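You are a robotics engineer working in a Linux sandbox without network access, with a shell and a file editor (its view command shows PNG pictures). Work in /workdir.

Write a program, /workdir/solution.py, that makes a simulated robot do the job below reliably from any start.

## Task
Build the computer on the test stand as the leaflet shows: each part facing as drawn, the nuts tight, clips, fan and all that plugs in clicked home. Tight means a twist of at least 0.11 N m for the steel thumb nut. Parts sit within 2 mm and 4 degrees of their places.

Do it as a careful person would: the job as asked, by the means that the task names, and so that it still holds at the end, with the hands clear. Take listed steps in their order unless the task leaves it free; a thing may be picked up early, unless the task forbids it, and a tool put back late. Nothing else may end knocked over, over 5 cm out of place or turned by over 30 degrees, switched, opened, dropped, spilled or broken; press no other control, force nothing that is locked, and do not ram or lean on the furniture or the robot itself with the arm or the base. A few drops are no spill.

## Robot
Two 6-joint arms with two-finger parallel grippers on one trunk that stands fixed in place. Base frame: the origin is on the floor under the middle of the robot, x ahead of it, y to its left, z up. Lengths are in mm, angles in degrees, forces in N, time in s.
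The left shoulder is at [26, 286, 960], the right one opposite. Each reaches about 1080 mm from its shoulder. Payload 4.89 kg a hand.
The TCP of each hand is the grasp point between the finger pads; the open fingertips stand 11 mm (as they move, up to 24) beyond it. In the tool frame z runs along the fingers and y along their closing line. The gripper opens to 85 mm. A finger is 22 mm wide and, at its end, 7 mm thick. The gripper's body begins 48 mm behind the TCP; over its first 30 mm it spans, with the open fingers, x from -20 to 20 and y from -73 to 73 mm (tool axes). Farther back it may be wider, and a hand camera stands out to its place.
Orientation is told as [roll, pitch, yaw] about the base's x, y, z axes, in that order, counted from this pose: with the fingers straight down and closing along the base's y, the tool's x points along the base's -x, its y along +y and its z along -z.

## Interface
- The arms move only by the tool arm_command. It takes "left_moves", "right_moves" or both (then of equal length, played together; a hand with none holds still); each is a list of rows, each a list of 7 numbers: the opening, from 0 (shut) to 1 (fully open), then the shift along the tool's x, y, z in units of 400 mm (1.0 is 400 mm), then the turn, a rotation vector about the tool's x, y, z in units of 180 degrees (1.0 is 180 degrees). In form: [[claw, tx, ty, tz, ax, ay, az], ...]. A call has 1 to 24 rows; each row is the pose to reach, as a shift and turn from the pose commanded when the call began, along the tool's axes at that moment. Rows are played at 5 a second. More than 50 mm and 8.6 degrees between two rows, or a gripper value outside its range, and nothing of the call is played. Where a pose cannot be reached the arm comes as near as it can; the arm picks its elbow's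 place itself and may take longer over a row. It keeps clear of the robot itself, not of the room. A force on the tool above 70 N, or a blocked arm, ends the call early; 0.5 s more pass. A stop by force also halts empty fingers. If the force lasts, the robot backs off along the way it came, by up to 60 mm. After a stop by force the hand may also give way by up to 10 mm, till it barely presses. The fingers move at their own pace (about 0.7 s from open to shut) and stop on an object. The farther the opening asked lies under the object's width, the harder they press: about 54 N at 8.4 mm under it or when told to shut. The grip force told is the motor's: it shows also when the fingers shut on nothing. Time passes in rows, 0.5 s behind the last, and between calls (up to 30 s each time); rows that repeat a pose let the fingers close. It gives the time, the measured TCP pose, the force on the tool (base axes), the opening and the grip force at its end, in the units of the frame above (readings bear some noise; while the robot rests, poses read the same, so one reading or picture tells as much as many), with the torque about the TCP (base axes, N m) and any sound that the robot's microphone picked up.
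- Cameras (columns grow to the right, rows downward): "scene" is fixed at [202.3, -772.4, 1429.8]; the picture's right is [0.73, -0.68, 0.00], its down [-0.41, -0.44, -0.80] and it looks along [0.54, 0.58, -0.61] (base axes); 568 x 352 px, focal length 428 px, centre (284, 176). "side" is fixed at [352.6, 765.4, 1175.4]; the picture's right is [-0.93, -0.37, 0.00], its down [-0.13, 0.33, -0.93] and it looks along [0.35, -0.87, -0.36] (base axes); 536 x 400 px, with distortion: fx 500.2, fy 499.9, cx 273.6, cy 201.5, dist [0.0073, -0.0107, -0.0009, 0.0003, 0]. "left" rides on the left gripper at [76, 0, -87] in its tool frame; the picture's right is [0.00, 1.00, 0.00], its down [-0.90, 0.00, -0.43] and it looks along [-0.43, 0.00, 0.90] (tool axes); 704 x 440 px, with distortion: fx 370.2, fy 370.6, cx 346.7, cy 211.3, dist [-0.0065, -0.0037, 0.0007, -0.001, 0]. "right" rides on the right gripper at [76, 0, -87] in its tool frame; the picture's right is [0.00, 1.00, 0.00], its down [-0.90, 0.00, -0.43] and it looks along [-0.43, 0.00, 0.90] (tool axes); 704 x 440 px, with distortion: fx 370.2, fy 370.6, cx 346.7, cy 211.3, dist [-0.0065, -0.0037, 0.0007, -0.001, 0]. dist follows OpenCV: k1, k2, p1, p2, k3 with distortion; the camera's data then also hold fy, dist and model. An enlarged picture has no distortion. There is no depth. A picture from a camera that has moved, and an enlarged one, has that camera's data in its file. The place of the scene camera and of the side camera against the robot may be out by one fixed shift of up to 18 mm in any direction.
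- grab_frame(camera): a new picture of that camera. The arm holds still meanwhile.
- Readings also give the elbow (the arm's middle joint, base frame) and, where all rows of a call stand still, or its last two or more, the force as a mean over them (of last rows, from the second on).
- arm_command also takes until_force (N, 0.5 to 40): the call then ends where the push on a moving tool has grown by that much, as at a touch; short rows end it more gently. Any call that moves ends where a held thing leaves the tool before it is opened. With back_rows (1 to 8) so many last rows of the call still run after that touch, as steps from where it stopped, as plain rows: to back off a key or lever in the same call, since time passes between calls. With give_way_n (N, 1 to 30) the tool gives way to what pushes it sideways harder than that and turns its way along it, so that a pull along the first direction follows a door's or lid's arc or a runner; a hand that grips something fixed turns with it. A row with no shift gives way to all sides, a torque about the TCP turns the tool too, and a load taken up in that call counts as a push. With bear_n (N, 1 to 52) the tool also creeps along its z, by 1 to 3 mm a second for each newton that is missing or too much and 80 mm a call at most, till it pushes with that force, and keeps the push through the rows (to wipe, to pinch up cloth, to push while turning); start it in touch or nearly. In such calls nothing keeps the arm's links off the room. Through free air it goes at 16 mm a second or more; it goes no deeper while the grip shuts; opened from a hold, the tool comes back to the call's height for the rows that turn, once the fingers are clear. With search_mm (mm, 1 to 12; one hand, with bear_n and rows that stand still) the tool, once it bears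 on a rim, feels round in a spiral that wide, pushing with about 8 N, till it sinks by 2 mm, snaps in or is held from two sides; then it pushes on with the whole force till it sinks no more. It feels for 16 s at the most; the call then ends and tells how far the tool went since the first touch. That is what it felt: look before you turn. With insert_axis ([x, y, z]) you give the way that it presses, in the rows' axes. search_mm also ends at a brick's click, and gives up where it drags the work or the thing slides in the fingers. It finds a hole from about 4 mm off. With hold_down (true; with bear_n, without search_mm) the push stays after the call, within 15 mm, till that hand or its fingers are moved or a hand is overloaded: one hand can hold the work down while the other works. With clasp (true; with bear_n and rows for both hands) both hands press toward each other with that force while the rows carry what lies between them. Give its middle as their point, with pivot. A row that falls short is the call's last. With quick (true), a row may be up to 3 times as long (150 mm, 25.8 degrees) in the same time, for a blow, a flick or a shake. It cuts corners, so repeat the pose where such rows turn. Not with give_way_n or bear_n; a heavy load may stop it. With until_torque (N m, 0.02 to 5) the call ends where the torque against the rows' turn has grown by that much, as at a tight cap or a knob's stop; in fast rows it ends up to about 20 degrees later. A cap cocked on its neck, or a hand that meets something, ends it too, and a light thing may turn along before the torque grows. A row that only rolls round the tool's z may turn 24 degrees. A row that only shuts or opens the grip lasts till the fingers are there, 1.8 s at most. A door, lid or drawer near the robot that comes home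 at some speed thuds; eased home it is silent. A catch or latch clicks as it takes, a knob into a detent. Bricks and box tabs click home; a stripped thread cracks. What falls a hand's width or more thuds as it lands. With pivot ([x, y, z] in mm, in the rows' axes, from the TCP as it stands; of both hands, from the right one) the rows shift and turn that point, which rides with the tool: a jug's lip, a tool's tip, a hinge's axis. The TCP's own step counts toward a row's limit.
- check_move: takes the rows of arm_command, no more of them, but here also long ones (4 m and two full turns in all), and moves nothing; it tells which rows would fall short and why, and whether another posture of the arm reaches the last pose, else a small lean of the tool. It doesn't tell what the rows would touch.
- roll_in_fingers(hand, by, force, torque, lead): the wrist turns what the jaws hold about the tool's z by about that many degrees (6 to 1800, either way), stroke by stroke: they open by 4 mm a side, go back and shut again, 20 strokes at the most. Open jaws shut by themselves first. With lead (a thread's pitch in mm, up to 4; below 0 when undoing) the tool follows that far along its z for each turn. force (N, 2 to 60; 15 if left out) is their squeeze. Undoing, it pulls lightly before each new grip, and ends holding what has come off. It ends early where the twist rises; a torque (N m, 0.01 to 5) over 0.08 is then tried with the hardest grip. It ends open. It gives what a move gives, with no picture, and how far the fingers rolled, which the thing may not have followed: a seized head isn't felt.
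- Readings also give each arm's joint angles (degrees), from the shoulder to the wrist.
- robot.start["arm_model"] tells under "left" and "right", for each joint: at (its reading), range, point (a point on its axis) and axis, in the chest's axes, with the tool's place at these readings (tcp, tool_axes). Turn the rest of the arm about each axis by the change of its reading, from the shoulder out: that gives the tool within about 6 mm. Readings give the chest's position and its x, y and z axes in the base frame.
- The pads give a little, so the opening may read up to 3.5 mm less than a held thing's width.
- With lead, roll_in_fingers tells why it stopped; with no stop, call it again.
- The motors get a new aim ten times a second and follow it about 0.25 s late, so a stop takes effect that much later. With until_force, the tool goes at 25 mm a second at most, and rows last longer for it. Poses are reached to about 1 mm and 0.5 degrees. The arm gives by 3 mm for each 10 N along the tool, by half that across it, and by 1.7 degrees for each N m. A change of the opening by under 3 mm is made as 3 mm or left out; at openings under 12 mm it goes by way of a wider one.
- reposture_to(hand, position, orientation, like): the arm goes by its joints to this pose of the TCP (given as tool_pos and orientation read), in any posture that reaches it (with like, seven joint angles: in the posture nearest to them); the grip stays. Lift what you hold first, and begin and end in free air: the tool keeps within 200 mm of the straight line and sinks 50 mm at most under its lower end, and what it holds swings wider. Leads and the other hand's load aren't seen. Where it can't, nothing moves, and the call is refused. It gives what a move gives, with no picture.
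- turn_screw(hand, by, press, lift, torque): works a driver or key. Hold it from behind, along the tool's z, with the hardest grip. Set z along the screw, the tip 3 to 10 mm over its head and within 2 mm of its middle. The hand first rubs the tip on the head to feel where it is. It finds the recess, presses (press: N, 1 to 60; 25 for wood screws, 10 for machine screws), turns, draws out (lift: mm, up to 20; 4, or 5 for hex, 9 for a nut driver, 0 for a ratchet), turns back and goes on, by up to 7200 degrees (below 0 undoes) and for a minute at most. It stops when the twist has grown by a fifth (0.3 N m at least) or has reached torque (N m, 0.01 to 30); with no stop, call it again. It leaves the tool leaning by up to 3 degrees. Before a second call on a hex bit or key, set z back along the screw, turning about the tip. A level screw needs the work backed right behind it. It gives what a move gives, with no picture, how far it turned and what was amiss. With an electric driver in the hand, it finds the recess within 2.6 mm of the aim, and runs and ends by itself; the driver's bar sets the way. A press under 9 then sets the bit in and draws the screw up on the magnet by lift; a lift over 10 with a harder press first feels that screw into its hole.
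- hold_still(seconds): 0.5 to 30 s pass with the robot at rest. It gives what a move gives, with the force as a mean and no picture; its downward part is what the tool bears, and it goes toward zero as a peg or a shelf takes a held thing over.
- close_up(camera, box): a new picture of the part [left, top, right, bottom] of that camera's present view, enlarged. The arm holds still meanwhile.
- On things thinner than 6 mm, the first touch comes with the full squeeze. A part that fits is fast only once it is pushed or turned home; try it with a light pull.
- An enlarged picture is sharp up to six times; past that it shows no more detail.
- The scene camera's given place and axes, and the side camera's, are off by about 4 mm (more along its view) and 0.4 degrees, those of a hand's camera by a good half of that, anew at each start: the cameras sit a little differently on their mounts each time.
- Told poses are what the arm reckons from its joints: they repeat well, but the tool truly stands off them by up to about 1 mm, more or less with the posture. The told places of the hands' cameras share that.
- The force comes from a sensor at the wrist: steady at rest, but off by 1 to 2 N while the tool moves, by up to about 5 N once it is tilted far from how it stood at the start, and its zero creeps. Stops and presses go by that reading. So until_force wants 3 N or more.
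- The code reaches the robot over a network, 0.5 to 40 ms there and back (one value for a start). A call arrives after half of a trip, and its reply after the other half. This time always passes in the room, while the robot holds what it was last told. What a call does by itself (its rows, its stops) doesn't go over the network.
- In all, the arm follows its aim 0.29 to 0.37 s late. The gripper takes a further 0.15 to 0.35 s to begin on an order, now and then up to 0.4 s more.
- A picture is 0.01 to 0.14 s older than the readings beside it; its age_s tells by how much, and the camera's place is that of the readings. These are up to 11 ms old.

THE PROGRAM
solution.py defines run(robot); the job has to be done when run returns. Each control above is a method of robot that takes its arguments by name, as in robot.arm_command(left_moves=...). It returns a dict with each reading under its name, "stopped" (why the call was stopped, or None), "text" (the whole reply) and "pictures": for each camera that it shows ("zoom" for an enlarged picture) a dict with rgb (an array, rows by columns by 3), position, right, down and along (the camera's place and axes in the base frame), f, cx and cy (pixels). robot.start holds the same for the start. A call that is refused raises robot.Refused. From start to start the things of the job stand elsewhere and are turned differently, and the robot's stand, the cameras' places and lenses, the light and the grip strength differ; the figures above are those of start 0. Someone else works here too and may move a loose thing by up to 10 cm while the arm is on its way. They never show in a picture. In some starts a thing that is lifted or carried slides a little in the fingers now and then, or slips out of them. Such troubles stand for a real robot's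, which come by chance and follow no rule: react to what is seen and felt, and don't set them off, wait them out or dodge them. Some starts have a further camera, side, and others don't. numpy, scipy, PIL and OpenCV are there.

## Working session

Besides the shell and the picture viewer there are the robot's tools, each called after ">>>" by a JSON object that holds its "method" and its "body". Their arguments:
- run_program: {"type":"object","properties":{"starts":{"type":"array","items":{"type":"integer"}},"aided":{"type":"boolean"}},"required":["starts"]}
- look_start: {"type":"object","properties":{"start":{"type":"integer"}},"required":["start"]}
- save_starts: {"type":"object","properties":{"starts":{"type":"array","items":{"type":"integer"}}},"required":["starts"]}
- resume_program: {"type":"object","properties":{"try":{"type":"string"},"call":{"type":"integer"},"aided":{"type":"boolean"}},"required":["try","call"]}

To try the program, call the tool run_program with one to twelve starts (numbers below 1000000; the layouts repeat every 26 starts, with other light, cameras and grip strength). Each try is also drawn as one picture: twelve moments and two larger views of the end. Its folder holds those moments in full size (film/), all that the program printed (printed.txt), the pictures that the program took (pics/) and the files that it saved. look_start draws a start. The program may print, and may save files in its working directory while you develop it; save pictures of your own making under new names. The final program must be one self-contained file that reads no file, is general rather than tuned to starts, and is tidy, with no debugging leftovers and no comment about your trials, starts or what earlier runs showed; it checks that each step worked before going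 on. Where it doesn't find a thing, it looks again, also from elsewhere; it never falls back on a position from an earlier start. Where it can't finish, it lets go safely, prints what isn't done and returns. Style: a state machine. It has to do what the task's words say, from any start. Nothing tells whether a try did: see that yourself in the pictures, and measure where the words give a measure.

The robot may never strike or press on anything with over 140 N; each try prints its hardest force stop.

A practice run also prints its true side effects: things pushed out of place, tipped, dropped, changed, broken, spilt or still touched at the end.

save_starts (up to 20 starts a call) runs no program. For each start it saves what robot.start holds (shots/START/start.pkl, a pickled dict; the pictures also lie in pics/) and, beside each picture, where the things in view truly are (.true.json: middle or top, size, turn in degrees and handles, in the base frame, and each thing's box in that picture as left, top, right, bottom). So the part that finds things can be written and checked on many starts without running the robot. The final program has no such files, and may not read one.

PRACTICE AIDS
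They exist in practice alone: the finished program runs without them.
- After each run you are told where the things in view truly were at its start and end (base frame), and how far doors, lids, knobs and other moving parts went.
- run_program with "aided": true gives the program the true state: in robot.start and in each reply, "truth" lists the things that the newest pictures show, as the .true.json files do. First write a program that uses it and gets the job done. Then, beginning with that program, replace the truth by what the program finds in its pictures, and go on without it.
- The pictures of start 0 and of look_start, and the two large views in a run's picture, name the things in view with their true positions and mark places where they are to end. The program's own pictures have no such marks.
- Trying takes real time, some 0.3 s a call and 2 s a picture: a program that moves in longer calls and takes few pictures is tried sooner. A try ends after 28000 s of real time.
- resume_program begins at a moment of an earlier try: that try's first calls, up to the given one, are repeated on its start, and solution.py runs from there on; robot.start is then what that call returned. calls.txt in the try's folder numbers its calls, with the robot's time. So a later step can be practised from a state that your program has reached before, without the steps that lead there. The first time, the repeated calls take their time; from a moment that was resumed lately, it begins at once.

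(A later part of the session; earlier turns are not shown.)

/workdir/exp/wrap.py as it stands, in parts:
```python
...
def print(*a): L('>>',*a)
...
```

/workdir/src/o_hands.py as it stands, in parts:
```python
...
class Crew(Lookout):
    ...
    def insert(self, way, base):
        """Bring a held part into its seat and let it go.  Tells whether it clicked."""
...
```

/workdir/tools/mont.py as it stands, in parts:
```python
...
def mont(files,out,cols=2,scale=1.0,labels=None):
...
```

>>> {"method": "run_program", "body": {"starts": [116,117,118,119,120,121,122,123,124,125]}}

```text
start 116: the program ran to its end; ended at 3365 s after 1455 calls; force stops 0; side effects: none; picture: runs/060_start116/film.png
truly, at the start (base frame, mm): mainboard middle [872.0, 163.0, 769.0], turned -96.0 degrees; processor middle [716.0, 13.0, 756.0], turned 0.0 degrees; finned cooler middle [680.0, -89.0, 758.0], turned -101.0 degrees; steel thumb nut middle [612.0, 211.0, 745.0], turned -51.0 degrees; steel thumb nut middle [898.0, -21.0, 751.0], turned -100.0 degrees; steel thumb nut middle [802.0, -39.0, 751.0], turned 44.0 degrees; steel thumb nut middle [833.0, -182.0, 751.0], turned -152.0 degrees; storage stick middle [661.0, -357.0, 745.0], turned 108.0 degrees; cooler clip middle [727.0, 297.0, 746.0], turned 160.0 degrees; cooler clip middle [952.0, -52.0, 752.0], turned -129.0 degrees; cooler fan middle [681.0, -209.0, 747.0], turned -161.0 degrees; desktop memory module middle [890.0, -453.0, 764.0], turned -90.0 degrees; desktop memory module middle [890.0, -491.0, 764.0], turned -90.0 degrees; power module middle [1041.0, -412.0, 745.0], turned -102.0 degrees; network card middle [850.0, -108.0, 750.0], turned 131.0 degrees; graphics card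 middle [858.0, -576.0, 748.0], turned 58.0 degrees
truly, at the end (base frame, mm): mainboard middle [866.0, -119.0, 773.0], turned -90.0 degrees; processor middle [913.0, -97.0, 767.0], turned -90.0 degrees; finned cooler middle [913.0, -98.0, 788.0], turned -90.0 degrees; steel thumb nut middle [948.0, -223.0, 765.0], turned -88.0 degrees; steel thumb nut middle [782.0, -223.0, 765.0], turned -23.0 degrees; steel thumb nut middle [782.0, -17.0, 765.0], turned -92.0 degrees; steel thumb nut middle [948.0, -17.0, 765.0], turned -90.0 degrees; storage stick middle [864.0, -79.0, 767.0], turned -90.0 degrees; cooler clip middle [914.0, -143.0, 793.0], turned -103.0 degrees; cooler clip middle [914.0, -51.0, 793.0], turned 134.0 degrees; cooler fan middle [913.0, -98.0, 809.0], turned 90.0 degrees; desktop memory module middle [878.0, -171.0, 777.0], turned -90.0 degrees; desktop memory module middle [878.0, -192.0, 777.0], turned -90.0 degrees; power module middle [871.0, -219.0, 780.0], turned -90.0 degrees; network card middle [832.0, -69.0, 783.0], turned -90.0 degrees; graphics card middle [805.0, -94.0, 790.0], turned -90.0 degrees
pick: the thumb nut is no longer where it was
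mainboard fitted
thumb nut fitted
tighten: the left arm was stopped: stopped in row 1 (left hand): the held thing left the tool; the commanded pose is now the measured one
thumb nut fitted
thumb nut fitted
thumb nut fitted
insert: the processor has not entered its seat
insert: the left arm was stopped: stopped in row 7 (right hand): the held thing left the tool; the commanded pose is now the measured one
pick: the right arm was stopped: stopped in row 4 (right hand): the held thing left the tool; the commanded pose is now the measured one
pick: the fingers did not shut on the part as planned
pick: the fingers did not shut on the part as planned
pick: the fingers did not shut on the part as planned
pick: the fingers did not shut on the part as planned
pick: the fingers did not shut on the part as planned
pick: the fingers did not shut on the part as planned
pick: the fingers did not shut on the part as planned
processor fitted
storage stick fitted
cooler fitted
cooler clip fitted
insert: the cooler clip has not entered its seat
insert: the cooler clip has not entered its seat
insert: the cooler clip has not entered its seat
cooler clip fitted
fan fitted
memory module fitted
memory module fitted
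power module fitted
network card fitted
graphics card fitted
diagnostic card fitted
beeper fitted
coin cell fitted

start 117: the program ran to its end; ended at 2367 s after 1041 calls; force stops 0; side effects: none; picture: runs/060_start117/film.png
truly, at the start (base frame, mm): mainboard middle [876.0, 173.0, 769.0], turned -92.0 degrees; processor middle [665.0, 5.0, 756.0], turned -16.0 degrees; finned cooler middle [712.0, -105.0, 758.0], turned -87.0 degrees; steel thumb nut middle [751.0, 310.0, 745.0], turned -119.0 degrees; steel thumb nut middle [640.0, 131.0, 745.0], turned 46.0 degrees; steel thumb nut middle [702.0, 195.0, 757.0], turned 1.0 degrees; steel thumb nut middle [655.0, -204.0, 745.0], turned -21.0 degrees; storage stick middle [667.0, -317.0, 745.0], turned -110.0 degrees; cooler clip middle [781.0, 18.0, 750.0], turned 110.0 degrees; cooler clip middle [753.0, -17.0, 750.0], turned -155.0 degrees; cooler fan middle [711.0, -204.0, 747.0], turned -7.0 degrees; desktop memory module middle [890.0, -453.0, 764.0], turned -90.0 degrees; desktop memory module middle [890.0, -491.0, 764.0], turned -90.0 degrees; power module middle [680.0, -466.0, 745.0], turned 166.0 degrees; network card middle [918.0, -254.0, 747.0], turned 176.0 degrees; graphics card middle [697.0, -355.0, 750.0], turned 52.0 degrees
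truly, at the end (base frame, mm): mainboard middle [866.0, -120.0, 773.0], turned -90.0 degrees; processor middle [913.0, -98.0, 767.0], turned -90.0 degrees; finned cooler middle [913.0, -98.0, 788.0], turned -90.0 degrees; steel thumb nut middle [948.0, -223.0, 765.0], turned -136.0 degrees; steel thumb nut middle [782.0, -17.0, 765.0], turned -3.0 degrees; steel thumb nut middle [948.0, -17.0, 765.0], turned 39.0 degrees; steel thumb nut middle [782.0, -223.0, 765.0], turned 61.0 degrees; storage stick middle [864.0, -80.0, 767.0], turned -90.0 degrees; cooler clip middle [913.0, -144.0, 793.0], turned -109.0 degrees; cooler clip middle [914.0, -52.0, 793.0], turned 134.0 degrees; cooler fan middle [913.0, -98.0, 809.0], turned -90.0 degrees; desktop memory module middle [877.0, -172.0, 777.0], turned -90.0 degrees; desktop memory module middle [877.0, -193.0, 777.0], turned -90.0 degrees; power module middle [870.0, -220.0, 780.0], turned -90.0 degrees; network card middle [832.0, -69.0, 783.0], turned -90.0 degrees; graphics card middle [805.0, -94.0, 790.0], turned -90.0 degrees
mainboard fitted
thumb nut fitted
thumb nut fitted
thumb nut fitted
thumb nut fitted
processor fitted
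storage stick fitted
cooler fitted
cooler clip fitted
cooler clip fitted
fan fitted
memory module fitted
memory module fitted
power module fitted
network card fitted
graphics card fitted
diagnostic card fitted
beeper fitted
coin cell fitted

start 118: the program ran to its end; ended at 2776 s after 1186 calls; force stops 0; side effects: none; picture: runs/060_start118/film.png
truly, at the start (base frame, mm): mainboard middle [885.0, 155.0, 769.0], turned -90.0 degrees; processor middle [684.0, 13.0, 756.0], turned -7.0 degrees; finned cooler middle [694.0, -106.0, 758.0], turned -91.0 degrees; steel thumb nut middle [622.0, -14.0, 745.0], turned 162.0 degrees; steel thumb nut middle [763.0, -115.0, 751.0], turned -158.0 degrees; steel thumb nut middle [635.0, 311.0, 745.0], turned -169.0 degrees; steel thumb nut middle [749.0, 2.0, 745.0], turned -127.0 degrees; storage stick middle [685.0, -226.0, 745.0], turned 91.0 degrees; cooler clip middle [763.0, 223.0, 746.0], turned 75.0 degrees; cooler clip middle [715.0, 298.0, 746.0], turned -59.0 degrees; cooler fan middle [688.0, -322.0, 747.0], turned 94.0 degrees; desktop memory module middle [890.0, -453.0, 764.0], turned -90.0 degrees; desktop memory module middle [890.0, -491.0, 764.0], turned -90.0 degrees; power module middle [777.0, -182.0, 751.0], turned 100.0 degrees; network card middle [670.0, -429.0, 744.0], turned 38.0 degrees; graphics card middle [917.0, -242.0, 754.0], turned -80.0 degrees
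truly, at the end (base frame, mm): mainboard middle [865.0, -119.0, 773.0], turned -90.0 degrees; processor middle [913.0, -97.0, 767.0], turned -90.0 degrees; finned cooler middle [913.0, -97.0, 788.0], turned -90.0 degrees; steel thumb nut middle [782.0, -17.0, 765.0], turned 83.0 degrees; steel thumb nut middle [948.0, -17.0, 765.0], turned -42.0 degrees; steel thumb nut middle [948.0, -223.0, 765.0], turned -174.0 degrees; steel thumb nut middle [782.0, -223.0, 765.0], turned -33.0 degrees; storage stick middle [863.0, -79.0, 767.0], turned -90.0 degrees; cooler clip middle [913.0, -51.0, 793.0], turned -153.0 degrees; cooler clip middle [913.0, -143.0, 793.0], turned -131.0 degrees; cooler fan middle [913.0, -97.0, 809.0], turned 0.0 degrees; desktop memory module middle [877.0, -171.0, 777.0], turned -90.0 degrees; desktop memory module middle [877.0, -192.0, 777.0], turned -90.0 degrees; power module middle [870.0, -219.0, 780.0], turned -90.0 degrees; network card middle [831.0, -68.0, 783.0], turned -90.0 degrees; graphics card middle [805.0, -93.0, 790.0], turned -90.0 degrees
pick: the right arm was stopped: stopped in row 4 (right hand): the held thing left the tool; the commanded pose is now the measured one
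pick: the right arm was stopped: stopped in row 7 (right hand): the held thing left the tool; the commanded pose is now the measured one
put_down: the right arm was stopped: stopped in row 10 (right hand): the held thing left the tool; the commanded pose is now the measured one
mainboard fitted
thumb nut fitted
insert: the left arm was stopped: stopped in row 12 (left hand): the held thing left the tool; the commanded pose is now the measured one
thumb nut fitted
thumb nut fitted
thumb nut fitted
processor fitted
storage stick fitted
cooler fitted
cooler clip fitted
cooler clip fitted
fan fitted
pick: the right arm was stopped: stopped in row 7 (right hand): the held thing left the tool; the commanded pose is now the measured one
memory module fitted
memory module fitted
power module fitted
pass_over: the right arm was stopped: stopped in row 23 (right hand): the held thing left the tool; the commanded pose is now the measured one
network card fitted
graphics card fitted
diagnostic card fitted
beeper fitted
coin cell fitted

start 119: the program ran to its end; ended at 2570 s after 1099 calls; force stops 0; side effects: none; picture: runs/060_start119/film.png
truly, at the start (base frame, mm): mainboard middle [844.0, 227.0, 769.0], turned 78.0 degrees; processor middle [738.0, 50.0, 756.0], turned 19.0 degrees; finned cooler middle [682.0, -290.0, 758.0], turned -97.0 degrees; steel thumb nut middle [674.0, -36.0, 745.0], turned 137.0 degrees; steel thumb nut middle [681.0, 52.0, 745.0], turned 106.0 degrees; steel thumb nut middle [918.0, -39.0, 751.0], turned -135.0 degrees; steel thumb nut middle [887.0, -198.0, 751.0], turned 145.0 degrees; storage stick middle [674.0, -448.0, 745.0], turned -78.0 degrees; cooler clip middle [629.0, 212.0, 746.0], turned -54.0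 degrees; cooler clip middle [644.0, 161.0, 746.0], turned 28.0 degrees; cooler fan middle [680.0, -176.0, 747.0], turned -145.0 degrees; desktop memory module middle [890.0, -453.0, 764.0], turned -90.0 degrees; desktop memory module middle [890.0, -491.0, 764.0], turned -90.0 degrees; power module middle [1069.0, -469.0, 745.0], turned 124.0 degrees; network card middle [844.0, -273.0, 754.0], turned -156.0 degrees; graphics card middle [793.0, -114.0, 754.0], turned -125.0 degrees
truly, at the end (base frame, mm): mainboard middle [865.0, -121.0, 773.0], turned -90.0 degrees; processor middle [912.0, -99.0, 767.0], turned -90.0 degrees; finned cooler middle [912.0, -98.0, 788.0], turned -90.0 degrees; steel thumb nut middle [782.0, -17.0, 765.0], turned -109.0 degrees; steel thumb nut middle [948.0, -17.0, 765.0], turned -168.0 degrees; steel thumb nut middle [782.0, -223.0, 765.0], turned 66.0 degrees; steel thumb nut middle [948.0, -223.0, 765.0], turned 11.0 degrees; storage stick middle [863.0, -81.0, 767.0], turned -90.0 degrees; cooler clip middle [913.0, -145.0, 793.0], turned -119.0 degrees; cooler clip middle [913.0, -53.0, 793.0], turned 119.0 degrees; cooler fan middle [912.0, -98.0, 809.0], turned 180.0 degrees; desktop memory module middle [877.0, -173.0, 777.0], turned -90.0 degrees; desktop memory module middle [877.0, -194.0, 777.0], turned -90.0 degrees; power module middle [870.0, -221.0, 780.0], turned -90.0 degrees; network card middle [831.0, -70.0, 783.0], turned -90.0 degrees; graphics card middle [805.0, -95.0, 790.0], turned -90.0 degrees
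mainboard fitted
thumb nut fitted
thumb nut fitted
thumb nut fitted
thumb nut fitted
processor fitted
storage stick fitted
cooler fitted
cooler clip fitted
cooler clip fitted
fan fitted
memory module fitted
memory module fitted
power module fitted
network card fitted
graphics card fitted
diagnostic card fitted
beeper fitted
coin cell fitted

start 120: the program ran to its end; ended at 4050 s after 1600 calls; force stops 2, the hardest at 75 N; side effects: none; picture: runs/060_start120/film.png
truly, at the start (base frame, mm): mainboard middle [951.0, 278.0, 767.0], turned 17.0 degrees; processor middle [671.0, 12.0, 756.0], turned -9.0 degrees; finned cooler middle [686.0, -103.0, 758.0], turned -92.0 degrees; steel thumb nut middle [728.0, 31.0, 745.0], turned 22.0 degrees; steel thumb nut middle [755.0, 228.0, 757.0], turned 71.0 degrees; steel thumb nut middle [644.0, 191.0, 745.0], turned -41.0 degrees; steel thumb nut middle [699.0, -206.0, 755.0], turned 32.0 degrees; storage stick middle [687.0, -202.0, 745.0], turned 29.0 degrees; cooler clip middle [716.0, 289.0, 746.0], turned -156.0 degrees; cooler clip middle [894.0, 58.0, 746.0], turned 32.0 degrees; cooler fan middle [678.0, -460.0, 747.0], turned 101.0 degrees; desktop memory module middle [890.0, -453.0, 764.0], turned -90.0 degrees; desktop memory module middle [890.0, -491.0, 764.0], turned -90.0 degrees; power module middle [897.0, -555.0, 745.0], turned -152.0 degrees; network card middle [834.0, -21.0, 750.0], turned -63.0 degrees; graphics card middle [656.0, -335.0, 748.0], turned -120.0 degrees
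truly, at the end (base frame, mm): mainboard middle [865.0, -120.0, 773.0], turned -90.0 degrees; processor middle [913.0, -98.0, 767.0], turned -90.0 degrees; finned cooler middle [913.0, -98.0, 788.0], turned -90.0 degrees; steel thumb nut middle [782.0, -17.0, 765.0], turned 84.0 degrees; steel thumb nut middle [948.0, -17.0, 765.0], turned 146.0 degrees; steel thumb nut middle [948.0, -223.0, 765.0], turned 46.0 degrees; steel thumb nut middle [782.0, -223.0, 765.0], turned -96.0 degrees; storage stick middle [863.0, -80.0, 767.0], turned -90.0 degrees; cooler clip middle [913.0, -144.0, 793.0], turned -121.0 degrees; cooler clip middle [913.0, -52.0, 793.0], turned 132.0 degrees; cooler fan middle [913.0, -98.0, 809.0], turned 0.0 degrees; desktop memory module middle [877.0, -172.0, 777.0], turned -89.0 degrees; desktop memory module middle [877.0, -193.0, 777.0], turned -90.0 degrees; power module middle [870.0, -220.0, 780.0], turned -90.0 degrees; network card middle [831.0, -69.0, 783.0], turned -90.0 degrees; graphics card middle [804.0, -94.0, 790.0], turned -90.0 degrees
pick: the right arm was stopped: stopped in row 1 (right hand): the force on the tool passed its limit at 75 N (the readings are from after the stop); the commanded pose is now the measured one
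mainboard fitted
thumb nut fitted
thumb nut fitted
thumb nut fitted
thumb nut fitted
pick: the right arm was stopped: stopped in row 3 (right hand): the force on the tool passed its limit at 70 N (the readings are from after the stop); the commanded pose is now the measured one
processor fitted
storage stick fitted
cooler fitted
cooler clip fitted
cooler clip fitted
fan fitted
memory module fitted
check: the memory module is not in its seat
memory module fitted
power module fitted
network card fitted
graphics card fitted
diagnostic card fitted
insert: the right arm was stopped: stopped in row 10 (left hand): the held thing left the tool; the commanded pose is now the measured one
pick: the fingers did not shut on the part as planned
not done: beeper, coin cell

start 121: the program ran to its end; ended at 2560 s after 1096 calls; force stops 0; side effects: none; picture: runs/060_start121/film.png
truly, at the start (base frame, mm): mainboard middle [885.0, 282.0, 765.0], turned 168.0 degrees; processor middle [721.0, 2.0, 756.0], turned -24.0 degrees; finned cooler middle [684.0, -162.0, 758.0], turned -85.0 degrees; steel thumb nut middle [719.0, 309.0, 745.0], turned -13.0 degrees; steel thumb nut middle [839.0, -59.0, 751.0], turned 104.0 degrees; steel thumb nut middle [806.0, 38.0, 745.0], turned -172.0 degrees; steel thumb nut middle [638.0, 39.0, 745.0], turned 97.0 degrees; storage stick middle [675.0, -411.0, 745.0], turned -162.0 degrees; cooler clip middle [666.0, 303.0, 746.0], turned 9.0 degrees; cooler clip middle [619.0, 133.0, 746.0], turned 98.0 degrees; cooler fan middle [670.0, -274.0, 747.0], turned 16.0 degrees; desktop memory module middle [890.0, -453.0, 764.0], turned -90.0 degrees; desktop memory module middle [890.0, -491.0, 764.0], turned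 -90.0 degrees; power module middle [894.0, -541.0, 745.0], turned 14.0 degrees; network card middle [894.0, -85.0, 750.0], turned -84.0 degrees; graphics card middle [941.0, -352.0, 777.0], turned -90.0 degrees
truly, at the end (base frame, mm): mainboard middle [864.0, -120.0, 773.0], turned -90.0 degrees; processor middle [913.0, -98.0, 767.0], turned -90.0 degrees; finned cooler middle [912.0, -98.0, 788.0], turned -90.0 degrees; steel thumb nut middle [948.0, -223.0, 765.0], turned -84.0 degrees; steel thumb nut middle [948.0, -17.0, 765.0], turned -151.0 degrees; steel thumb nut middle [782.0, -17.0, 765.0], turned 117.0 degrees; steel thumb nut middle [782.0, -223.0, 765.0], turned -160.0 degrees; storage stick middle [862.0, -80.0, 767.0], turned -90.0 degrees; cooler clip middle [913.0, -144.0, 793.0], turned -156.0 degrees; cooler clip middle [912.0, -52.0, 793.0], turned 104.0 degrees; cooler fan middle [912.0, -98.0, 809.0], turned -91.0 degrees; desktop memory module middle [877.0, -172.0, 777.0], turned -90.0 degrees; desktop memory module middle [877.0, -193.0, 777.0], turned -90.0 degrees; power module middle [870.0, -220.0, 780.0], turned -90.0 degrees; network card middle [830.0, -69.0, 783.0], turned -90.0 degrees; graphics card middle [804.0, -94.0, 790.0], turned -90.0 degrees
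mainboard fitted
thumb nut fitted
thumb nut fitted
thumb nut fitted
thumb nut fitted
processor fitted
storage stick fitted
cooler fitted
cooler clip fitted
cooler clip fitted
fan fitted
memory module fitted
memory module fitted
power module fitted
pass_over: the left arm was stopped: stopped in row 11 (left hand): the held thing left the tool; the commanded pose is now the measured one
network card fitted
graphics card fitted
diagnostic card fitted
beeper fitted
coin cell fitted

start 122: the program ran to its end; ended at 2458 s after 1080 calls; force stops 0; side effects: none; picture: runs/060_start122/film.png
truly, at the start (base frame, mm): mainboard middle [908.0, 215.0, 769.0], turned -174.0 degrees; processor middle [706.0, 9.0, 756.0], turned -4.0 degrees; finned cooler middle [690.0, -100.0, 758.0], turned -86.0 degrees; steel thumb nut middle [736.0, 283.0, 745.0], turned 123.0 degrees; steel thumb nut middle [794.0, -42.0, 751.0], turned -5.0 degrees; steel thumb nut middle [621.0, -127.0, 745.0], turned -109.0 degrees; steel thumb nut middle [872.0, 28.0, 745.0], turned 51.0 degrees; storage stick middle [677.0, -479.0, 745.0], turned -112.0 degrees; cooler clip middle [632.0, 104.0, 746.0], turned -138.0 degrees; cooler clip middle [638.0, 5.0, 746.0], turned -29.0 degrees; cooler fan middle [668.0, -349.0, 747.0], turned 99.0 degrees; desktop memory module middle [890.0, -453.0, 764.0], turned -90.0 degrees; desktop memory module middle [890.0, -491.0, 764.0], turned -90.0 degrees; power module middle [674.0, -254.0, 745.0], turned 82.0 degrees; network card middle [892.0, -253.0, 747.0], turned 163.0 degrees; graphics card middle [881.0, -111.0, 754.0], turned 129.0 degrees
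truly, at the end (base frame, mm): mainboard middle [865.0, -120.0, 773.0], turned -90.0 degrees; processor middle [913.0, -98.0, 767.0], turned -90.0 degrees; finned cooler middle [914.0, -97.0, 788.0], turned -90.0 degrees; steel thumb nut middle [948.0, -223.0, 765.0], turned 96.0 degrees; steel thumb nut middle [782.0, -223.0, 765.0], turned 57.0 degrees; steel thumb nut middle [948.0, -17.0, 765.0], turned 14.0 degrees; steel thumb nut middle [782.0, -17.0, 765.0], turned 101.0 degrees; storage stick middle [863.0, -80.0, 767.0], turned -90.0 degrees; cooler clip middle [914.0, -144.0, 793.0], turned -135.0 degrees; cooler clip middle [913.0, -52.0, 793.0], turned 121.0 degrees; cooler fan middle [914.0, -97.0, 809.0], turned 0.0 degrees; desktop memory module middle [878.0, -172.0, 777.0], turned -90.0 degrees; desktop memory module middle [878.0, -193.0, 777.0], turned -90.0 degrees; power module middle [871.0, -220.0, 780.0], turned -90.0 degrees; network card middle [831.0, -69.0, 783.0], turned -90.0 degrees; graphics card middle [805.0, -94.0, 790.0], turned -90.0 degrees
pick: the thumb nut is no longer where it was
mainboard fitted
thumb nut fitted
thumb nut fitted
thumb nut fitted
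thumb nut fitted
processor fitted
pick: the right arm was stopped: stopped in row 6 (right hand): the held thing left the tool; the commanded pose is now the measured one
storage stick fitted
cooler fitted
cooler clip fitted
cooler clip fitted
fan fitted
memory module fitted
memory module fitted
power module fitted
pass_over: the left arm was stopped: stopped in row 13 (left hand): the held thing left the tool; the commanded pose is now the measured one
network card fitted
graphics card fitted
diagnostic card fitted
insert: the beeper has slid in the fingers
beeper fitted
coin cell fitted

start 123: the program ran to its end; ended at 2531 s after 1087 calls; force stops 0; side effects: none; picture: runs/060_start123/film.png
truly, at the start (base frame, mm): mainboard middle [873.0, 121.0, 769.0], turned -87.0 degrees; processor middle [706.0, 24.0, 756.0], turned 5.0 degrees; finned cooler middle [653.0, -111.0, 758.0], turned 101.0 degrees; steel thumb nut middle [799.0, -115.0, 751.0], turned -49.0 degrees; steel thumb nut middle [651.0, 299.0, 745.0], turned -169.0 degrees; steel thumb nut middle [1001.0, 166.0, 745.0], turned 70.0 degrees; steel thumb nut middle [862.0, -57.0, 751.0], turned 58.0 degrees; storage stick middle [669.0, -273.0, 745.0], turned -172.0 degrees; cooler clip middle [640.0, 37.0, 746.0], turned -86.0 degrees; cooler clip middle [801.0, -59.0, 752.0], turned 142.0 degrees; cooler fan middle [690.0, -215.0, 747.0], turned -96.0 degrees; desktop memory module middle [864.0, -483.0, 764.0], turned -87.0 degrees; desktop memory module middle [866.0, -521.0, 764.0], turned -87.0 degrees; power module middle [834.0, -193.0, 751.0], turned -114.0 degrees; network card middle [742.0, -70.0, 746.0], turned 86.0 degrees; graphics card middle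 [634.0, -371.0, 748.0], turned -106.0 degrees
truly, at the end (base frame, mm): mainboard middle [864.0, -119.0, 773.0], turned -90.0 degrees; processor middle [912.0, -97.0, 767.0], turned -90.0 degrees; finned cooler middle [912.0, -97.0, 788.0], turned 89.0 degrees; steel thumb nut middle [782.0, -223.0, 765.0], turned 117.0 degrees; steel thumb nut middle [948.0, -223.0, 765.0], turned 148.0 degrees; steel thumb nut middle [948.0, -17.0, 765.0], turned 67.0 degrees; steel thumb nut middle [782.0, -17.0, 765.0], turned -17.0 degrees; storage stick middle [862.0, -79.0, 767.0], turned -90.0 degrees; cooler clip middle [912.0, -143.0, 793.0], turned -128.0 degrees; cooler clip middle [912.0, -51.0, 793.0], turned 105.0 degrees; cooler fan middle [912.0, -97.0, 810.0], turned 178.0 degrees; desktop memory module middle [876.0, -171.0, 777.0], turned -90.0 degrees; desktop memory module middle [876.0, -192.0, 777.0], turned -90.0 degrees; power module middle [869.0, -219.0, 780.0], turned -90.0 degrees; network card middle [830.0, -68.0, 783.0], turned -90.0 degrees; graphics card middle [804.0, -93.0, 790.0], turned -90.0 degrees
mainboard fitted
thumb nut fitted
insert: the thumb nut has slid in the fingers
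thumb nut fitted
thumb nut fitted
thumb nut fitted
processor fitted
storage stick fitted
cooler fitted
cooler clip fitted
cooler clip fitted
fan fitted
memory module fitted
memory module fitted
power module fitted
network card fitted
graphics card fitted
diagnostic card fitted
beeper fitted
coin cell fitted

start 124: the program ran to its end; ended at 2390 s after 1040 calls; force stops 0; side effects: none; picture: runs/060_start124/film.png
truly, at the start (base frame, mm): mainboard middle [885.0, 155.0, 769.0], turned -90.0 degrees; processor middle [657.0, 32.0, 756.0], turned -6.0 degrees; finned cooler middle [670.0, -75.0, 758.0], turned 2.0 degrees; steel thumb nut middle [797.0, -113.0, 751.0], turned -150.0 degrees; steel thumb nut middle [750.0, 116.0, 757.0], turned 84.0 degrees; steel thumb nut middle [857.0, 308.0, 745.0], turned -27.0 degrees; steel thumb nut middle [718.0, 102.0, 757.0], turned -152.0 degrees; storage stick middle [674.0, -409.0, 745.0], turned 88.0 degrees; cooler clip middle [838.0, 15.0, 750.0], turned 134.0 degrees; cooler clip middle [740.0, 294.0, 746.0], turned -170.0 degrees; cooler fan middle [695.0, -198.0, 747.0], turned 13.0 degrees; desktop memory module middle [890.0, -453.0, 764.0], turned -90.0 degrees; desktop memory module middle [890.0, -491.0, 764.0], turned -90.0 degrees; power module middle [934.0, -76.0, 751.0], turned -69.0 degrees; network card middle [893.0, -167.0, 750.0], turned -133.0 degrees; graphics card middle [1097.0, -455.0, 748.0], turned -132.0 degrees
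truly, at the end (base frame, mm): mainboard middle [865.0, -120.0, 773.0], turned -90.0 degrees; processor middle [913.0, -97.0, 767.0], turned -90.0 degrees; finned cooler middle [913.0, -98.0, 788.0], turned -90.0 degrees; steel thumb nut middle [782.0, -223.0, 765.0], turned 19.0 degrees; steel thumb nut middle [948.0, -17.0, 765.0], turned 170.0 degrees; steel thumb nut middle [948.0, -223.0, 765.0], turned -136.0 degrees; steel thumb nut middle [782.0, -17.0, 765.0], turned -93.0 degrees; storage stick middle [863.0, -80.0, 767.0], turned -90.0 degrees; cooler clip middle [913.0, -52.0, 793.0], turned 71.0 degrees; cooler clip middle [913.0, -144.0, 793.0], turned -119.0 degrees; cooler fan middle [913.0, -98.0, 809.0], turned -90.0 degrees; desktop memory module middle [877.0, -172.0, 777.0], turned -90.0 degrees; desktop memory module middle [877.0, -193.0, 777.0], turned -90.0 degrees; power module middle [870.0, -220.0, 780.0], turned -90.0 degrees; network card middle [831.0, -69.0, 783.0], turned -90.0 degrees; graphics card middle [805.0, -94.0, 790.0], turned -90.0 degrees
mainboard fitted
thumb nut fitted
thumb nut fitted
thumb nut fitted
thumb nut fitted
processor fitted
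storage stick fitted
cooler fitted
cooler clip fitted
cooler clip fitted
fan fitted
memory module fitted
memory module fitted
power module fitted
network card fitted
graphics card fitted
diagnostic card fitted
beeper fitted
coin cell fitted

start 125: the program ran to its end; ended at 2403 s after 1048 calls; force stops 1, the hardest at 107 N; side effects: none; picture: runs/060_start125/film.png
truly, at the start (base frame, mm): mainboard middle [921.0, 285.0, 768.0], turned -13.0 degrees; processor middle [693.0, 9.0, 756.0], turned 11.0 degrees; finned cooler middle [683.0, -96.0, 758.0], turned -117.0 degrees; steel thumb nut middle [781.0, -97.0, 751.0], turned 82.0 degrees; steel thumb nut middle [670.0, 313.0, 745.0], turned 81.0 degrees; steel thumb nut middle [761.0, 45.0, 745.0], turned -147.0 degrees; steel thumb nut middle [714.0, 281.0, 745.0], turned -162.0 degrees; storage stick middle [697.0, -431.0, 745.0], turned -112.0 degrees; cooler clip middle [631.0, 96.0, 746.0], turned 8.0 degrees; cooler clip middle [625.0, 29.0, 746.0], turned 140.0 degrees; cooler fan middle [683.0, -279.0, 747.0], turned 127.0 degrees; desktop memory module middle [890.0, -453.0, 764.0], turned -90.0 degrees; desktop memory module middle [890.0, -491.0, 764.0], turned -90.0 degrees; power module middle [768.0, -253.0, 748.0], turned -90.0 degrees; network card middle [893.0, -212.0, 750.0], turned -16.0 degrees; graphics card middle [882.0, -103.0, 754.0], turned 99.0 degrees
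truly, at the end (base frame, mm): mainboard middle [865.0, -120.0, 773.0], turned -90.0 degrees; processor middle [913.0, -98.0, 767.0], turned -90.0 degrees; finned cooler middle [913.0, -98.0, 788.0], turned -90.0 degrees; steel thumb nut middle [948.0, -17.0, 765.0], turned 121.0 degrees; steel thumb nut middle [948.0, -223.0, 765.0], turned 40.0 degrees; steel thumb nut middle [782.0, -17.0, 765.0], turned -39.0 degrees; steel thumb nut middle [782.0, -223.0, 765.0], turned -128.0 degrees; storage stick middle [863.0, -80.0, 767.0], turned -90.0 degrees; cooler clip middle [913.0, -144.0, 793.0], turned -124.0 degrees; cooler clip middle [913.0, -52.0, 793.0], turned 119.0 degrees; cooler fan middle [913.0, -98.0, 809.0], turned 90.0 degrees; desktop memory module middle [877.0, -172.0, 777.0], turned -90.0 degrees; desktop memory module middle [877.0, -193.0, 777.0], turned -90.0 degrees; power module middle [871.0, -220.0, 780.0], turned -90.0 degrees; network card middle [831.0, -69.0, 783.0], turned -90.0 degrees; graphics card middle [805.0, -94.0, 790.0], turned -90.0 degrees
mainboard fitted
thumb nut fitted
thumb nut fitted
thumb nut fitted
thumb nut fitted
processor fitted
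storage stick fitted
cooler fitted
cooler clip fitted
cooler clip fitted
fan fitted
memory module fitted
memory module fitted
power module fitted
network card fitted
graphics card fitted
diagnostic card fitted
beeper fitted
coin cell fitted
```

```bash
cd /workdir; cmp solution.py old/clean_ctx22a.py && echo same; ls runs/060_start120 runs/060_start120/film; ls runs/060_start120/pics | wc -l; for s in 116 117 118 119 120 121 122 123 124 125; do echo $s $(grep -c fitted runs/060_start$s/printed.txt); done; tail -3 runs/060_start120/calls.txt | cut -c1-300
```

```text
same
runs/060_start120:
calls.txt
film
film.png
pics
printed.txt
solution.py

runs/060_start120/film:
00_0s.png
01_81s.png
02_178s.png
03_438s.png
04_746s.png
05_1029s.png
06_1412s.png
07_1930s.png
08_2502s.png
09_3087s.png
10_3629s.png
11_4050s.png
664
116 19
117 19
118 19
119 19
120 17
121 19
122 19
123 19
124 19
125 19
1598 4042.4 s close_up
1599 4048.7 s arm_command
1600 4049.6 s arm_command
```

View /workdir/runs/060_start120/film.png

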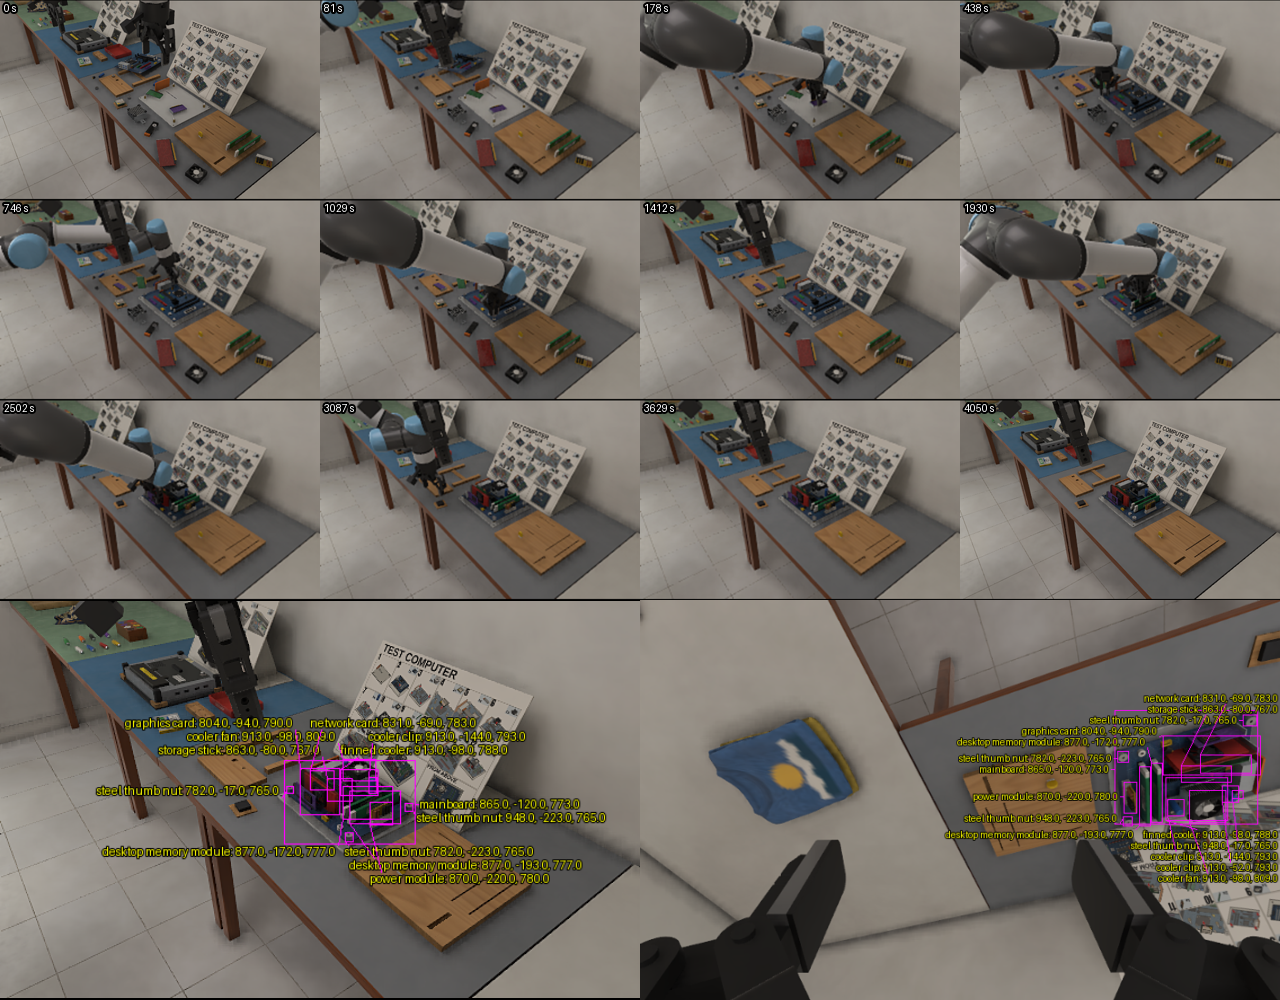

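```bash
cd /workdir; ls runs/060_start117/pics | tail -8; ls runs/060_start120/pics | grep png | tail -95 | tr '\n' ' '; cat tools/mont.py
```

```text
981_zoom.json
981_zoom.png
982_zoom.json
982_zoom.png
991_zoom.json
991_zoom.png
993_zoom.json
993_zoom.png
191_zoom.png 193_zoom.png 195_zoom.png 201_zoom.png 208_zoom.png 210_zoom.png 231_zoom.png 259_zoom.png 264_zoom.png 266_zoom.png 269_zoom.png 276_zoom.png 278_zoom.png 297_zoom.png 467_zoom.png 471_zoom.png 473_zoom.png 475_zoom.png 482_zoom.png 485_zoom.png 504_zoom.png 531_zoom.png 534_zoom.png 536_zoom.png 540_zoom.png 546_zoom.png 550_zoom.png 570_zoom.png 631_zoom.png 636_zoom.png 638_zoom.png 642_zoom.png 651_zoom.png 653_zoom.png 657_zoom.png 664_zoom.png 667_zoom.png 677_zoom.png 679_zoom.png 681_zoom.png 683_zoom.png 689_zoom.png 692_zoom.png 705_zoom.png 707_zoom.png 709_zoom.png 711_zoom.png 717_zoom.png 720_zoom.png 732_zoom.png 737_zoom.png 739_zoom.png 742_zoom.png 756_zoom.png 758_zoom.png 762_zoom.png 769_zoom.png 771_zoom.png 781_zoom.png 783_zoom.png 785_zoom.png 789_zoom.png 796_zoom.png 799_zoom.png 813_zoom.png 815_zoom.png 817_zoom.png 820_zoom.png 826_zoom.png 828_zoom.png 839_zoom.png 841_zoom.png 843_zoom.png 845_zoom.png 853_zoom.png 856_zoom.png 886_zoom.png 888_zoom.png 890_zoom.png 892_zoom.png 894_zoom.png 896_zoom.png 904_zoom.png 907_zoom.png 946_zoom.png 948_zoom.png 950_zoom.png 952_zoom.png 962_zoom.png 964_zoom.png 966_zoom.png 968_zoom.png 970_zoom.png 976_zoom.png 979_zoom.png import sys,cv2,numpy as np
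def mont(files,out,cols=2,scale=1.0,labels=None):
    ims=[cv2.imread(f) if isinstance(f,str) else f for f in files]
    h=max(i.shape[0] for i in ims); w=max(i.shape[1] for i in ims)
    rows=(len(ims)+cols-1)//cols
    M=np.zeros((rows*h,cols*w,3),np.uint8)
    for k,i in enumerate(ims):
        i=i.copy()
        lab=labels[k] if labels else (files[k] if isinstance(files[k],str) else str(k))
        cv2.putText(i,lab[-40:],(3,14),0,0.5,(0,255,255),1)
        M[k//cols*h:k//cols*h+i.shape[0],k%cols*w:k%cols*w+i.shape[1]]=i
    if scale!=1: M=cv2.resize(M,None,fx=scale,fy=scale,interpolation=cv2.INTER_AREA if scale<1 else cv2.INTER_CUBIC)
    cv2.imwrite(out,M)
if __name__=='__main__':
    mont(sys.argv[4:],sys.argv[1],int(sys.argv[2]),float(sys.argv[3]))
```

```bash
cd /workdir; python - <<'E'
import sys,glob,os
sys.path.insert(0,'tools')
from mont import mont
def pics(s): return sorted(glob.glob(f'runs/060_start{s}/pics/*.png'),key=lambda f:int(os.path.basename(f).split('_')[0]))
S=[116,117,118,119,121,122,123,124,125]
mont([pics(s)[-1] for s in S],'/tmp/last.png',3,0.66,[f'{s} {os.path.basename(pics(s)[-1])}' for s in S])
p=pics(120); print([os.path.basename(f).split('_')[0] for f in p[-230:]])
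E
```

```text
['711', '717', '720', '732', '737', '739', '742', '756', '758', '762', '769', '771', '781', '783', '785', '789', '796', '799', '813', '815', '817', '820', '826', '828', '839', '841', '843', '845', '853', '856', '886', '888', '890', '892', '894', '896', '904', '907', '946', '948', '950', '952', '962', '964', '966', '968', '970', '976', '979', '1003', '1005', '1007', '1009', '1011', '1014', '1021', '1024', '1037', '1040', '1042', '1045', '1053', '1054', '1065', '1068', '1082', '1084', '1086', '1089', '1098', '1099', '1108', '1110', '1124', '1126', '1128', '1130', '1137', '1138', '1148', '1150', '1161', '1164', '1166', '1168', '1175', '1177', '1183', '1185', '1187', '1189', '1191', '1193', '1195', '1197', '1199', '1201', '1203', '1205', '1207', '1209', '1213', '1215', '1217', '1219', '1221', '1223', '1226', '1228', '1230', '1232', '1234', '1236', '1238', '1240', '1242', '1244', '1246', '1248', '1251', '1253', '1264', '1266', '1269', '1271', '1273', '1275', '1278', '1280', '1289', '1291', '1293', '1295', '1304', '1306', '1308', '1310', '1323', '1325', '1328', '1330', '1339', '1341', '1343', '1345', '1357', '1359', '1362', '1364', '1373', '1376', '1378', '1380', '1389', '1391', '1393', '1395', '1405', '1407', '1409', '1411', '1425', '1427', '1429', '1431', '1441', '1443', '1446', '1448', '1460', '1462', '1465', '1467', '1478', '1480', '1482', '1484', '1495', '1497', '1499', '1501', '1514', '1516', '1519', '1521', '1525', '1535', '1537', '1540', '1542', '1556', '1558', '1560', '1562', '1572', '1574', '1577', '1579', '1590', '1592', '1595', '1597', '1599', '1601', '1603', '1605', '1607', '1609', '1613', '1615', '1617', '1619', '1621', '1623', '1625', '1627', '1629', '1631', '1634', '1636', '1639', '1641', '1655', '1657', '1659', '1661', '1663', '1665', '1678', '1680']
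```

View /tmp/last.png

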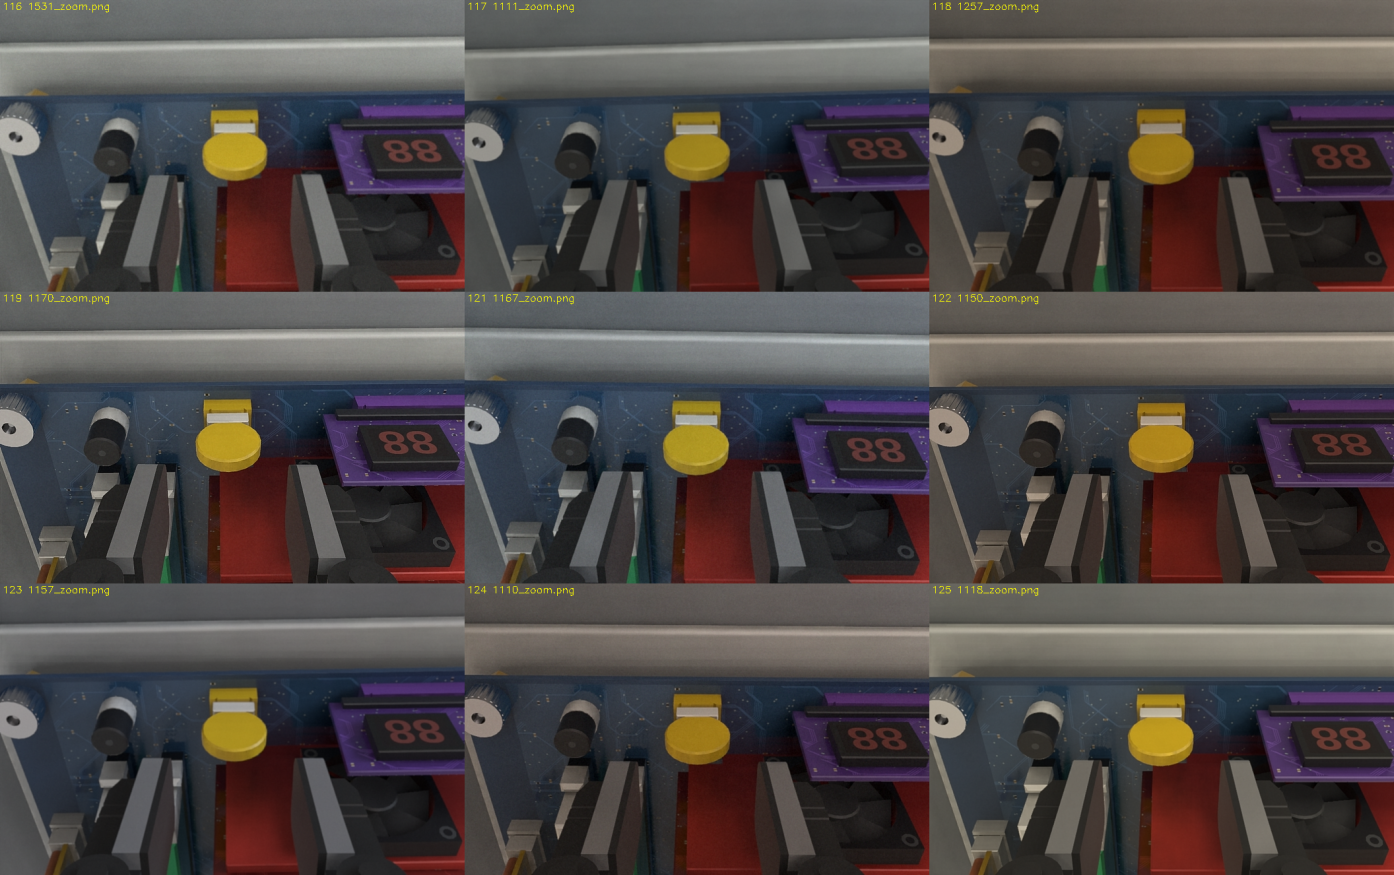

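```bash
cd /workdir; python - <<'E'
import sys,glob,os
sys.path.insert(0,'tools')
from mont import mont
N=[1130,1137,1148,1161,1164,1166,1168,1175,1177,1183,1185,1251,1253,1264,1266,1525]
fs=[glob.glob(f'runs/060_start120/pics/{n}_*.png')[0] for n in N]
mont(fs,'/tmp/b.png',4,0.52,[os.path.basename(f) for f in fs])
E
cat src/j_arm.py | sed -n 25,180p
```

```text
    def __init__(self, thing, hold, width, exact=True):
        self.thing, self.hold, self.width, self.exact = thing, hold, width, exact


class Arm:
    """Keeps the commanded pose (aim), the last readings, the camera's calibration and the hand's grasp."""

    def __init__(self, robot, name):
        start = robot.start
        self.robot, self.name = robot, name
        self.kinematics = Kinematics(start["arm_model"][name], pose(start["chest position"], np.array(start["chest axes"]).T))
        self._read(start)
        self.aim, self.asked = self.pose, min(self.opening, FULL_OPENING)
        picture = start["pictures"][name]
        self.told_mount = self.mount = inverse(self.pose) @ camera_pose(picture)
        self.focal, self.centre = picture["f"], vec(picture["cx"], picture["cy"])
        self.size = vec(*picture["rgb"].shape[1::-1])
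        self.gain = np.ones(3, np.float32)
        self.grasp = None
        self.snaps = 0

    def _read(self, reply):
        angles = Rotation.from_euler("xyz", reply[self.name + "_orientation"], degrees=True)
        self.pose = pose(reply[self.name + "_tool_pos"], angles.as_matrix() @ FINGERS_DOWN)
        self.opening = reply[self.name + "_opening"]

    @property
    def posture(self):
        return self.kinematics.solve(self.aim)

    @property
    def held_pose(self):
        return self.pose @ self.grasp.hold

    def boxes(self, postures, opening, grasp=None):
        """Boxes round arm, hand and what a grasp holds, tagged by posture."""
        postures = np.reshape(postures, (-1, 6))
        tools = self.kinematics.forward(postures)
        groups = [link_boxes(self.kinematics, postures), Boxes.at(finger_spans(opening) + body_spans(opening), tools)]
        return Boxes.joined(groups + ([Boxes.at(grasp.thing.kind.shape.hull, tools @ grasp.hold)] if grasp else []))

    def fingers(self):
        """The fingers as they stand, as bodies that may hide things."""
        return [(pad_shape(self.opening), self.pose), (finger_shape(self.opening), self.pose)]

    def hand(self):
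        """The same with knuckles and palm, as the other camera sees them."""
        return self.fingers() + [(Shape([box(*spans, FINGER_GREY) for spans in body_spans(self.opening)[:3]]), self.pose)]

    def play(self, poses, openings=None, **options):
        """Go through poses, one a row, with one opening for all or one for each.  Gives the reason of a stop."""
        openings = np.clip(np.broadcast_to(self.asked if openings is None else openings, len(poses)), 0, FULL_OPENING)
        for first in range(0, len(poses), ROWS_A_CALL):
            piece = slice(first, first + ROWS_A_CALL)
            steps = inverse(self.aim) @ np.array(poses[piece])
            turns = Rotation.from_matrix(steps[:, :3, :3]).as_rotvec(degrees=True)
            rows = np.column_stack([openings[piece] / FULL_OPENING, steps[:, :3, 3] / 400, turns / 180])
            reply = self.robot.arm_command(**{self.name + "_moves": rows.tolist()}, **options)
            self._read(reply)
            self.asked = float(openings[piece][-1])
            self.snaps += "snap" in reply["text"] or "click" in reply["text"]
            if reply["stopped"]:
                self.aim = self._aim_at_stop(reply["stopped"], [self.aim, *poses[piece]])
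                return reply["stopped"]
            last = poses[piece][-1]
            self.aim = pose(last[:3, 3], rot_from_vector(rot_vector(last)))
        return None

    def _aim_at_stop(self, reason, poses):
        """The commanded pose after a stop: the measured one, or as far along the row's line as the tool got."""
        row = re.search(r"row (\d+).*row's line", reason)
        for end in range(int(row[1]) if row else 0, 0, -1):
            way = poses[end][:3, 3] - poses[end - 1][:3, 3]
            if length(way) > 0.1:
                aim = shifted(poses[end], unit(way) * ((self.pose[:3, 3] - poses[end][:3, 3]) @ unit(way)))
                return aim if max(distance(aim, self.pose)) < 1 else self.pose
        return self.pose

    def follow(self, poses, openings=None):
        """Go through poses where nothing should stop the arm."""
        stop = self.play(poses, openings)
        if stop:
            raise Trouble(f"the {self.name} arm was stopped: {stop}")

    def arrive(self, poses, openings=None):
        """Go through poses in free air and come to rest at the last."""
        openings = np.broadcast_to(self.asked if openings is None else openings, len(poses))
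        self.follow(list(poses) + [poses[-1]] * 2, np.r_[openings, openings[-1], openings[-1]])
        shift, turn = distance(self.pose, self.aim)
        if shift > 0.75 or turn > 0.45:
            self.aim = self.pose
        if shift > 16 or turn > 6:
            raise Trouble(f"the {self.name} arm fell short")

    def go(self, goal, step=15.0, opening=None):
        """Go straight to a pose."""
        self.arrive(line_of_poses(self.aim, goal, step, 6), opening)

    def settle(self, goal):
        """Go straight to a pose, as exactly as the arm's steps allow."""
        for _ in range(3):
            self.go(goal, 10)
            if self.aim is not self.pose:
                return
        if max(distance(self.pose, goal)) > 4:
            raise Trouble(f"the {self.name} arm does not settle")

    def feel(self, goal, force, step=4.0):
        """Go straight toward a pose until the push has grown by a force.  Tells whether it touched."""
        return self.play(line_of_poses(self.aim, goal, step, 2) + [goal], until_force=force) is not None

    def set_opening(self, opening):
        self.follow([self.aim] * 4, opening)

    def grips(self, width, exact=True):
        """Whether the fingers stand as they would on a thing of that width; one that lay askew may have turned."""
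        return (width if exact else 0.7 * width) - 5 < self.opening < width + 2.5

    def let_go(self, opening):
        """Open the fingers and draw them back."""
        if self.grasp:
            thing = self.grasp.thing
            thing.pose, thing.held, thing.exact, self.grasp = self.held_pose, False, False, None
        self.set_opening(opening)
        self.draw_back(-self.aim[:3, 2], APPROACH)

    def draw_back(self, way, most):
        """Go along a direction by up to so many mm, as far as the arm reaches."""
        steps = shifted(self.aim, way * np.arange(1.0, most + 1)[:, None])
        reached = np.logical_and.accumulate(self.kinematics.ease(steps) > 1)
        if reached.any():
            goal = steps[reached][-1]
            first = blend(self.aim, goal, 0.1)
            self.follow([first] + line_of_poses(first, goal, 8, 6) + [goal] * 2)

    def bearing(self, tool, point, force):
        """The aim with which the arm, giving at wrist and shoulder, stays at a pose while it bears on a point with a force."""
        along, shoulder = tool[:3, 2], self.kinematics.base
        at_wrist, at_shoulder = (np.cross(point - pivot, force) / 1000 for pivot in (tool[:3, 3], shoulder))
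        aim = pose(tool[:3, 3] + 0.145 * (force + along * (force @ along)), rot_from_vector(1.7 * at_wrist) @ tool[:3, :3])
        return turned(aim, unit(at_shoulder), 0.023 * length(at_shoulder), shoulder + 90 * EZ)

    def look(self, point=None, half=None):
        """An undistorted picture: the whole view, or enlarged to about half (mm) above and below a point."""
        low, extent = vec(0, 0), self.size
        if half is not None:
            local = apply(inverse(self.pose @ self.mount), point)
            depth = max(local[2], 30.0)
            extent = self.size * float(np.clip(2 * self.focal * half / depth / self.size[1], 1 / 6, 1))
            low = np.clip(self.centre + self.focal * local[:2] / depth - extent / 2, 0, self.size - extent)
        corners = [int(round(v)) for v in (*low, *(low + extent))]
        picture = self.robot.close_up(camera=self.name, box=corners)["pictures"]["zoom"]
        self.pose = camera_pose(picture) @ inverse(self.told_mount)
        view = View(picture["rgb"], picture["f"], (picture["cx"], picture["cy"]), self.pose @ self.mount, self.gain)
        view.tool, view.blockers = self.pose, self.fingers()
        return view
```

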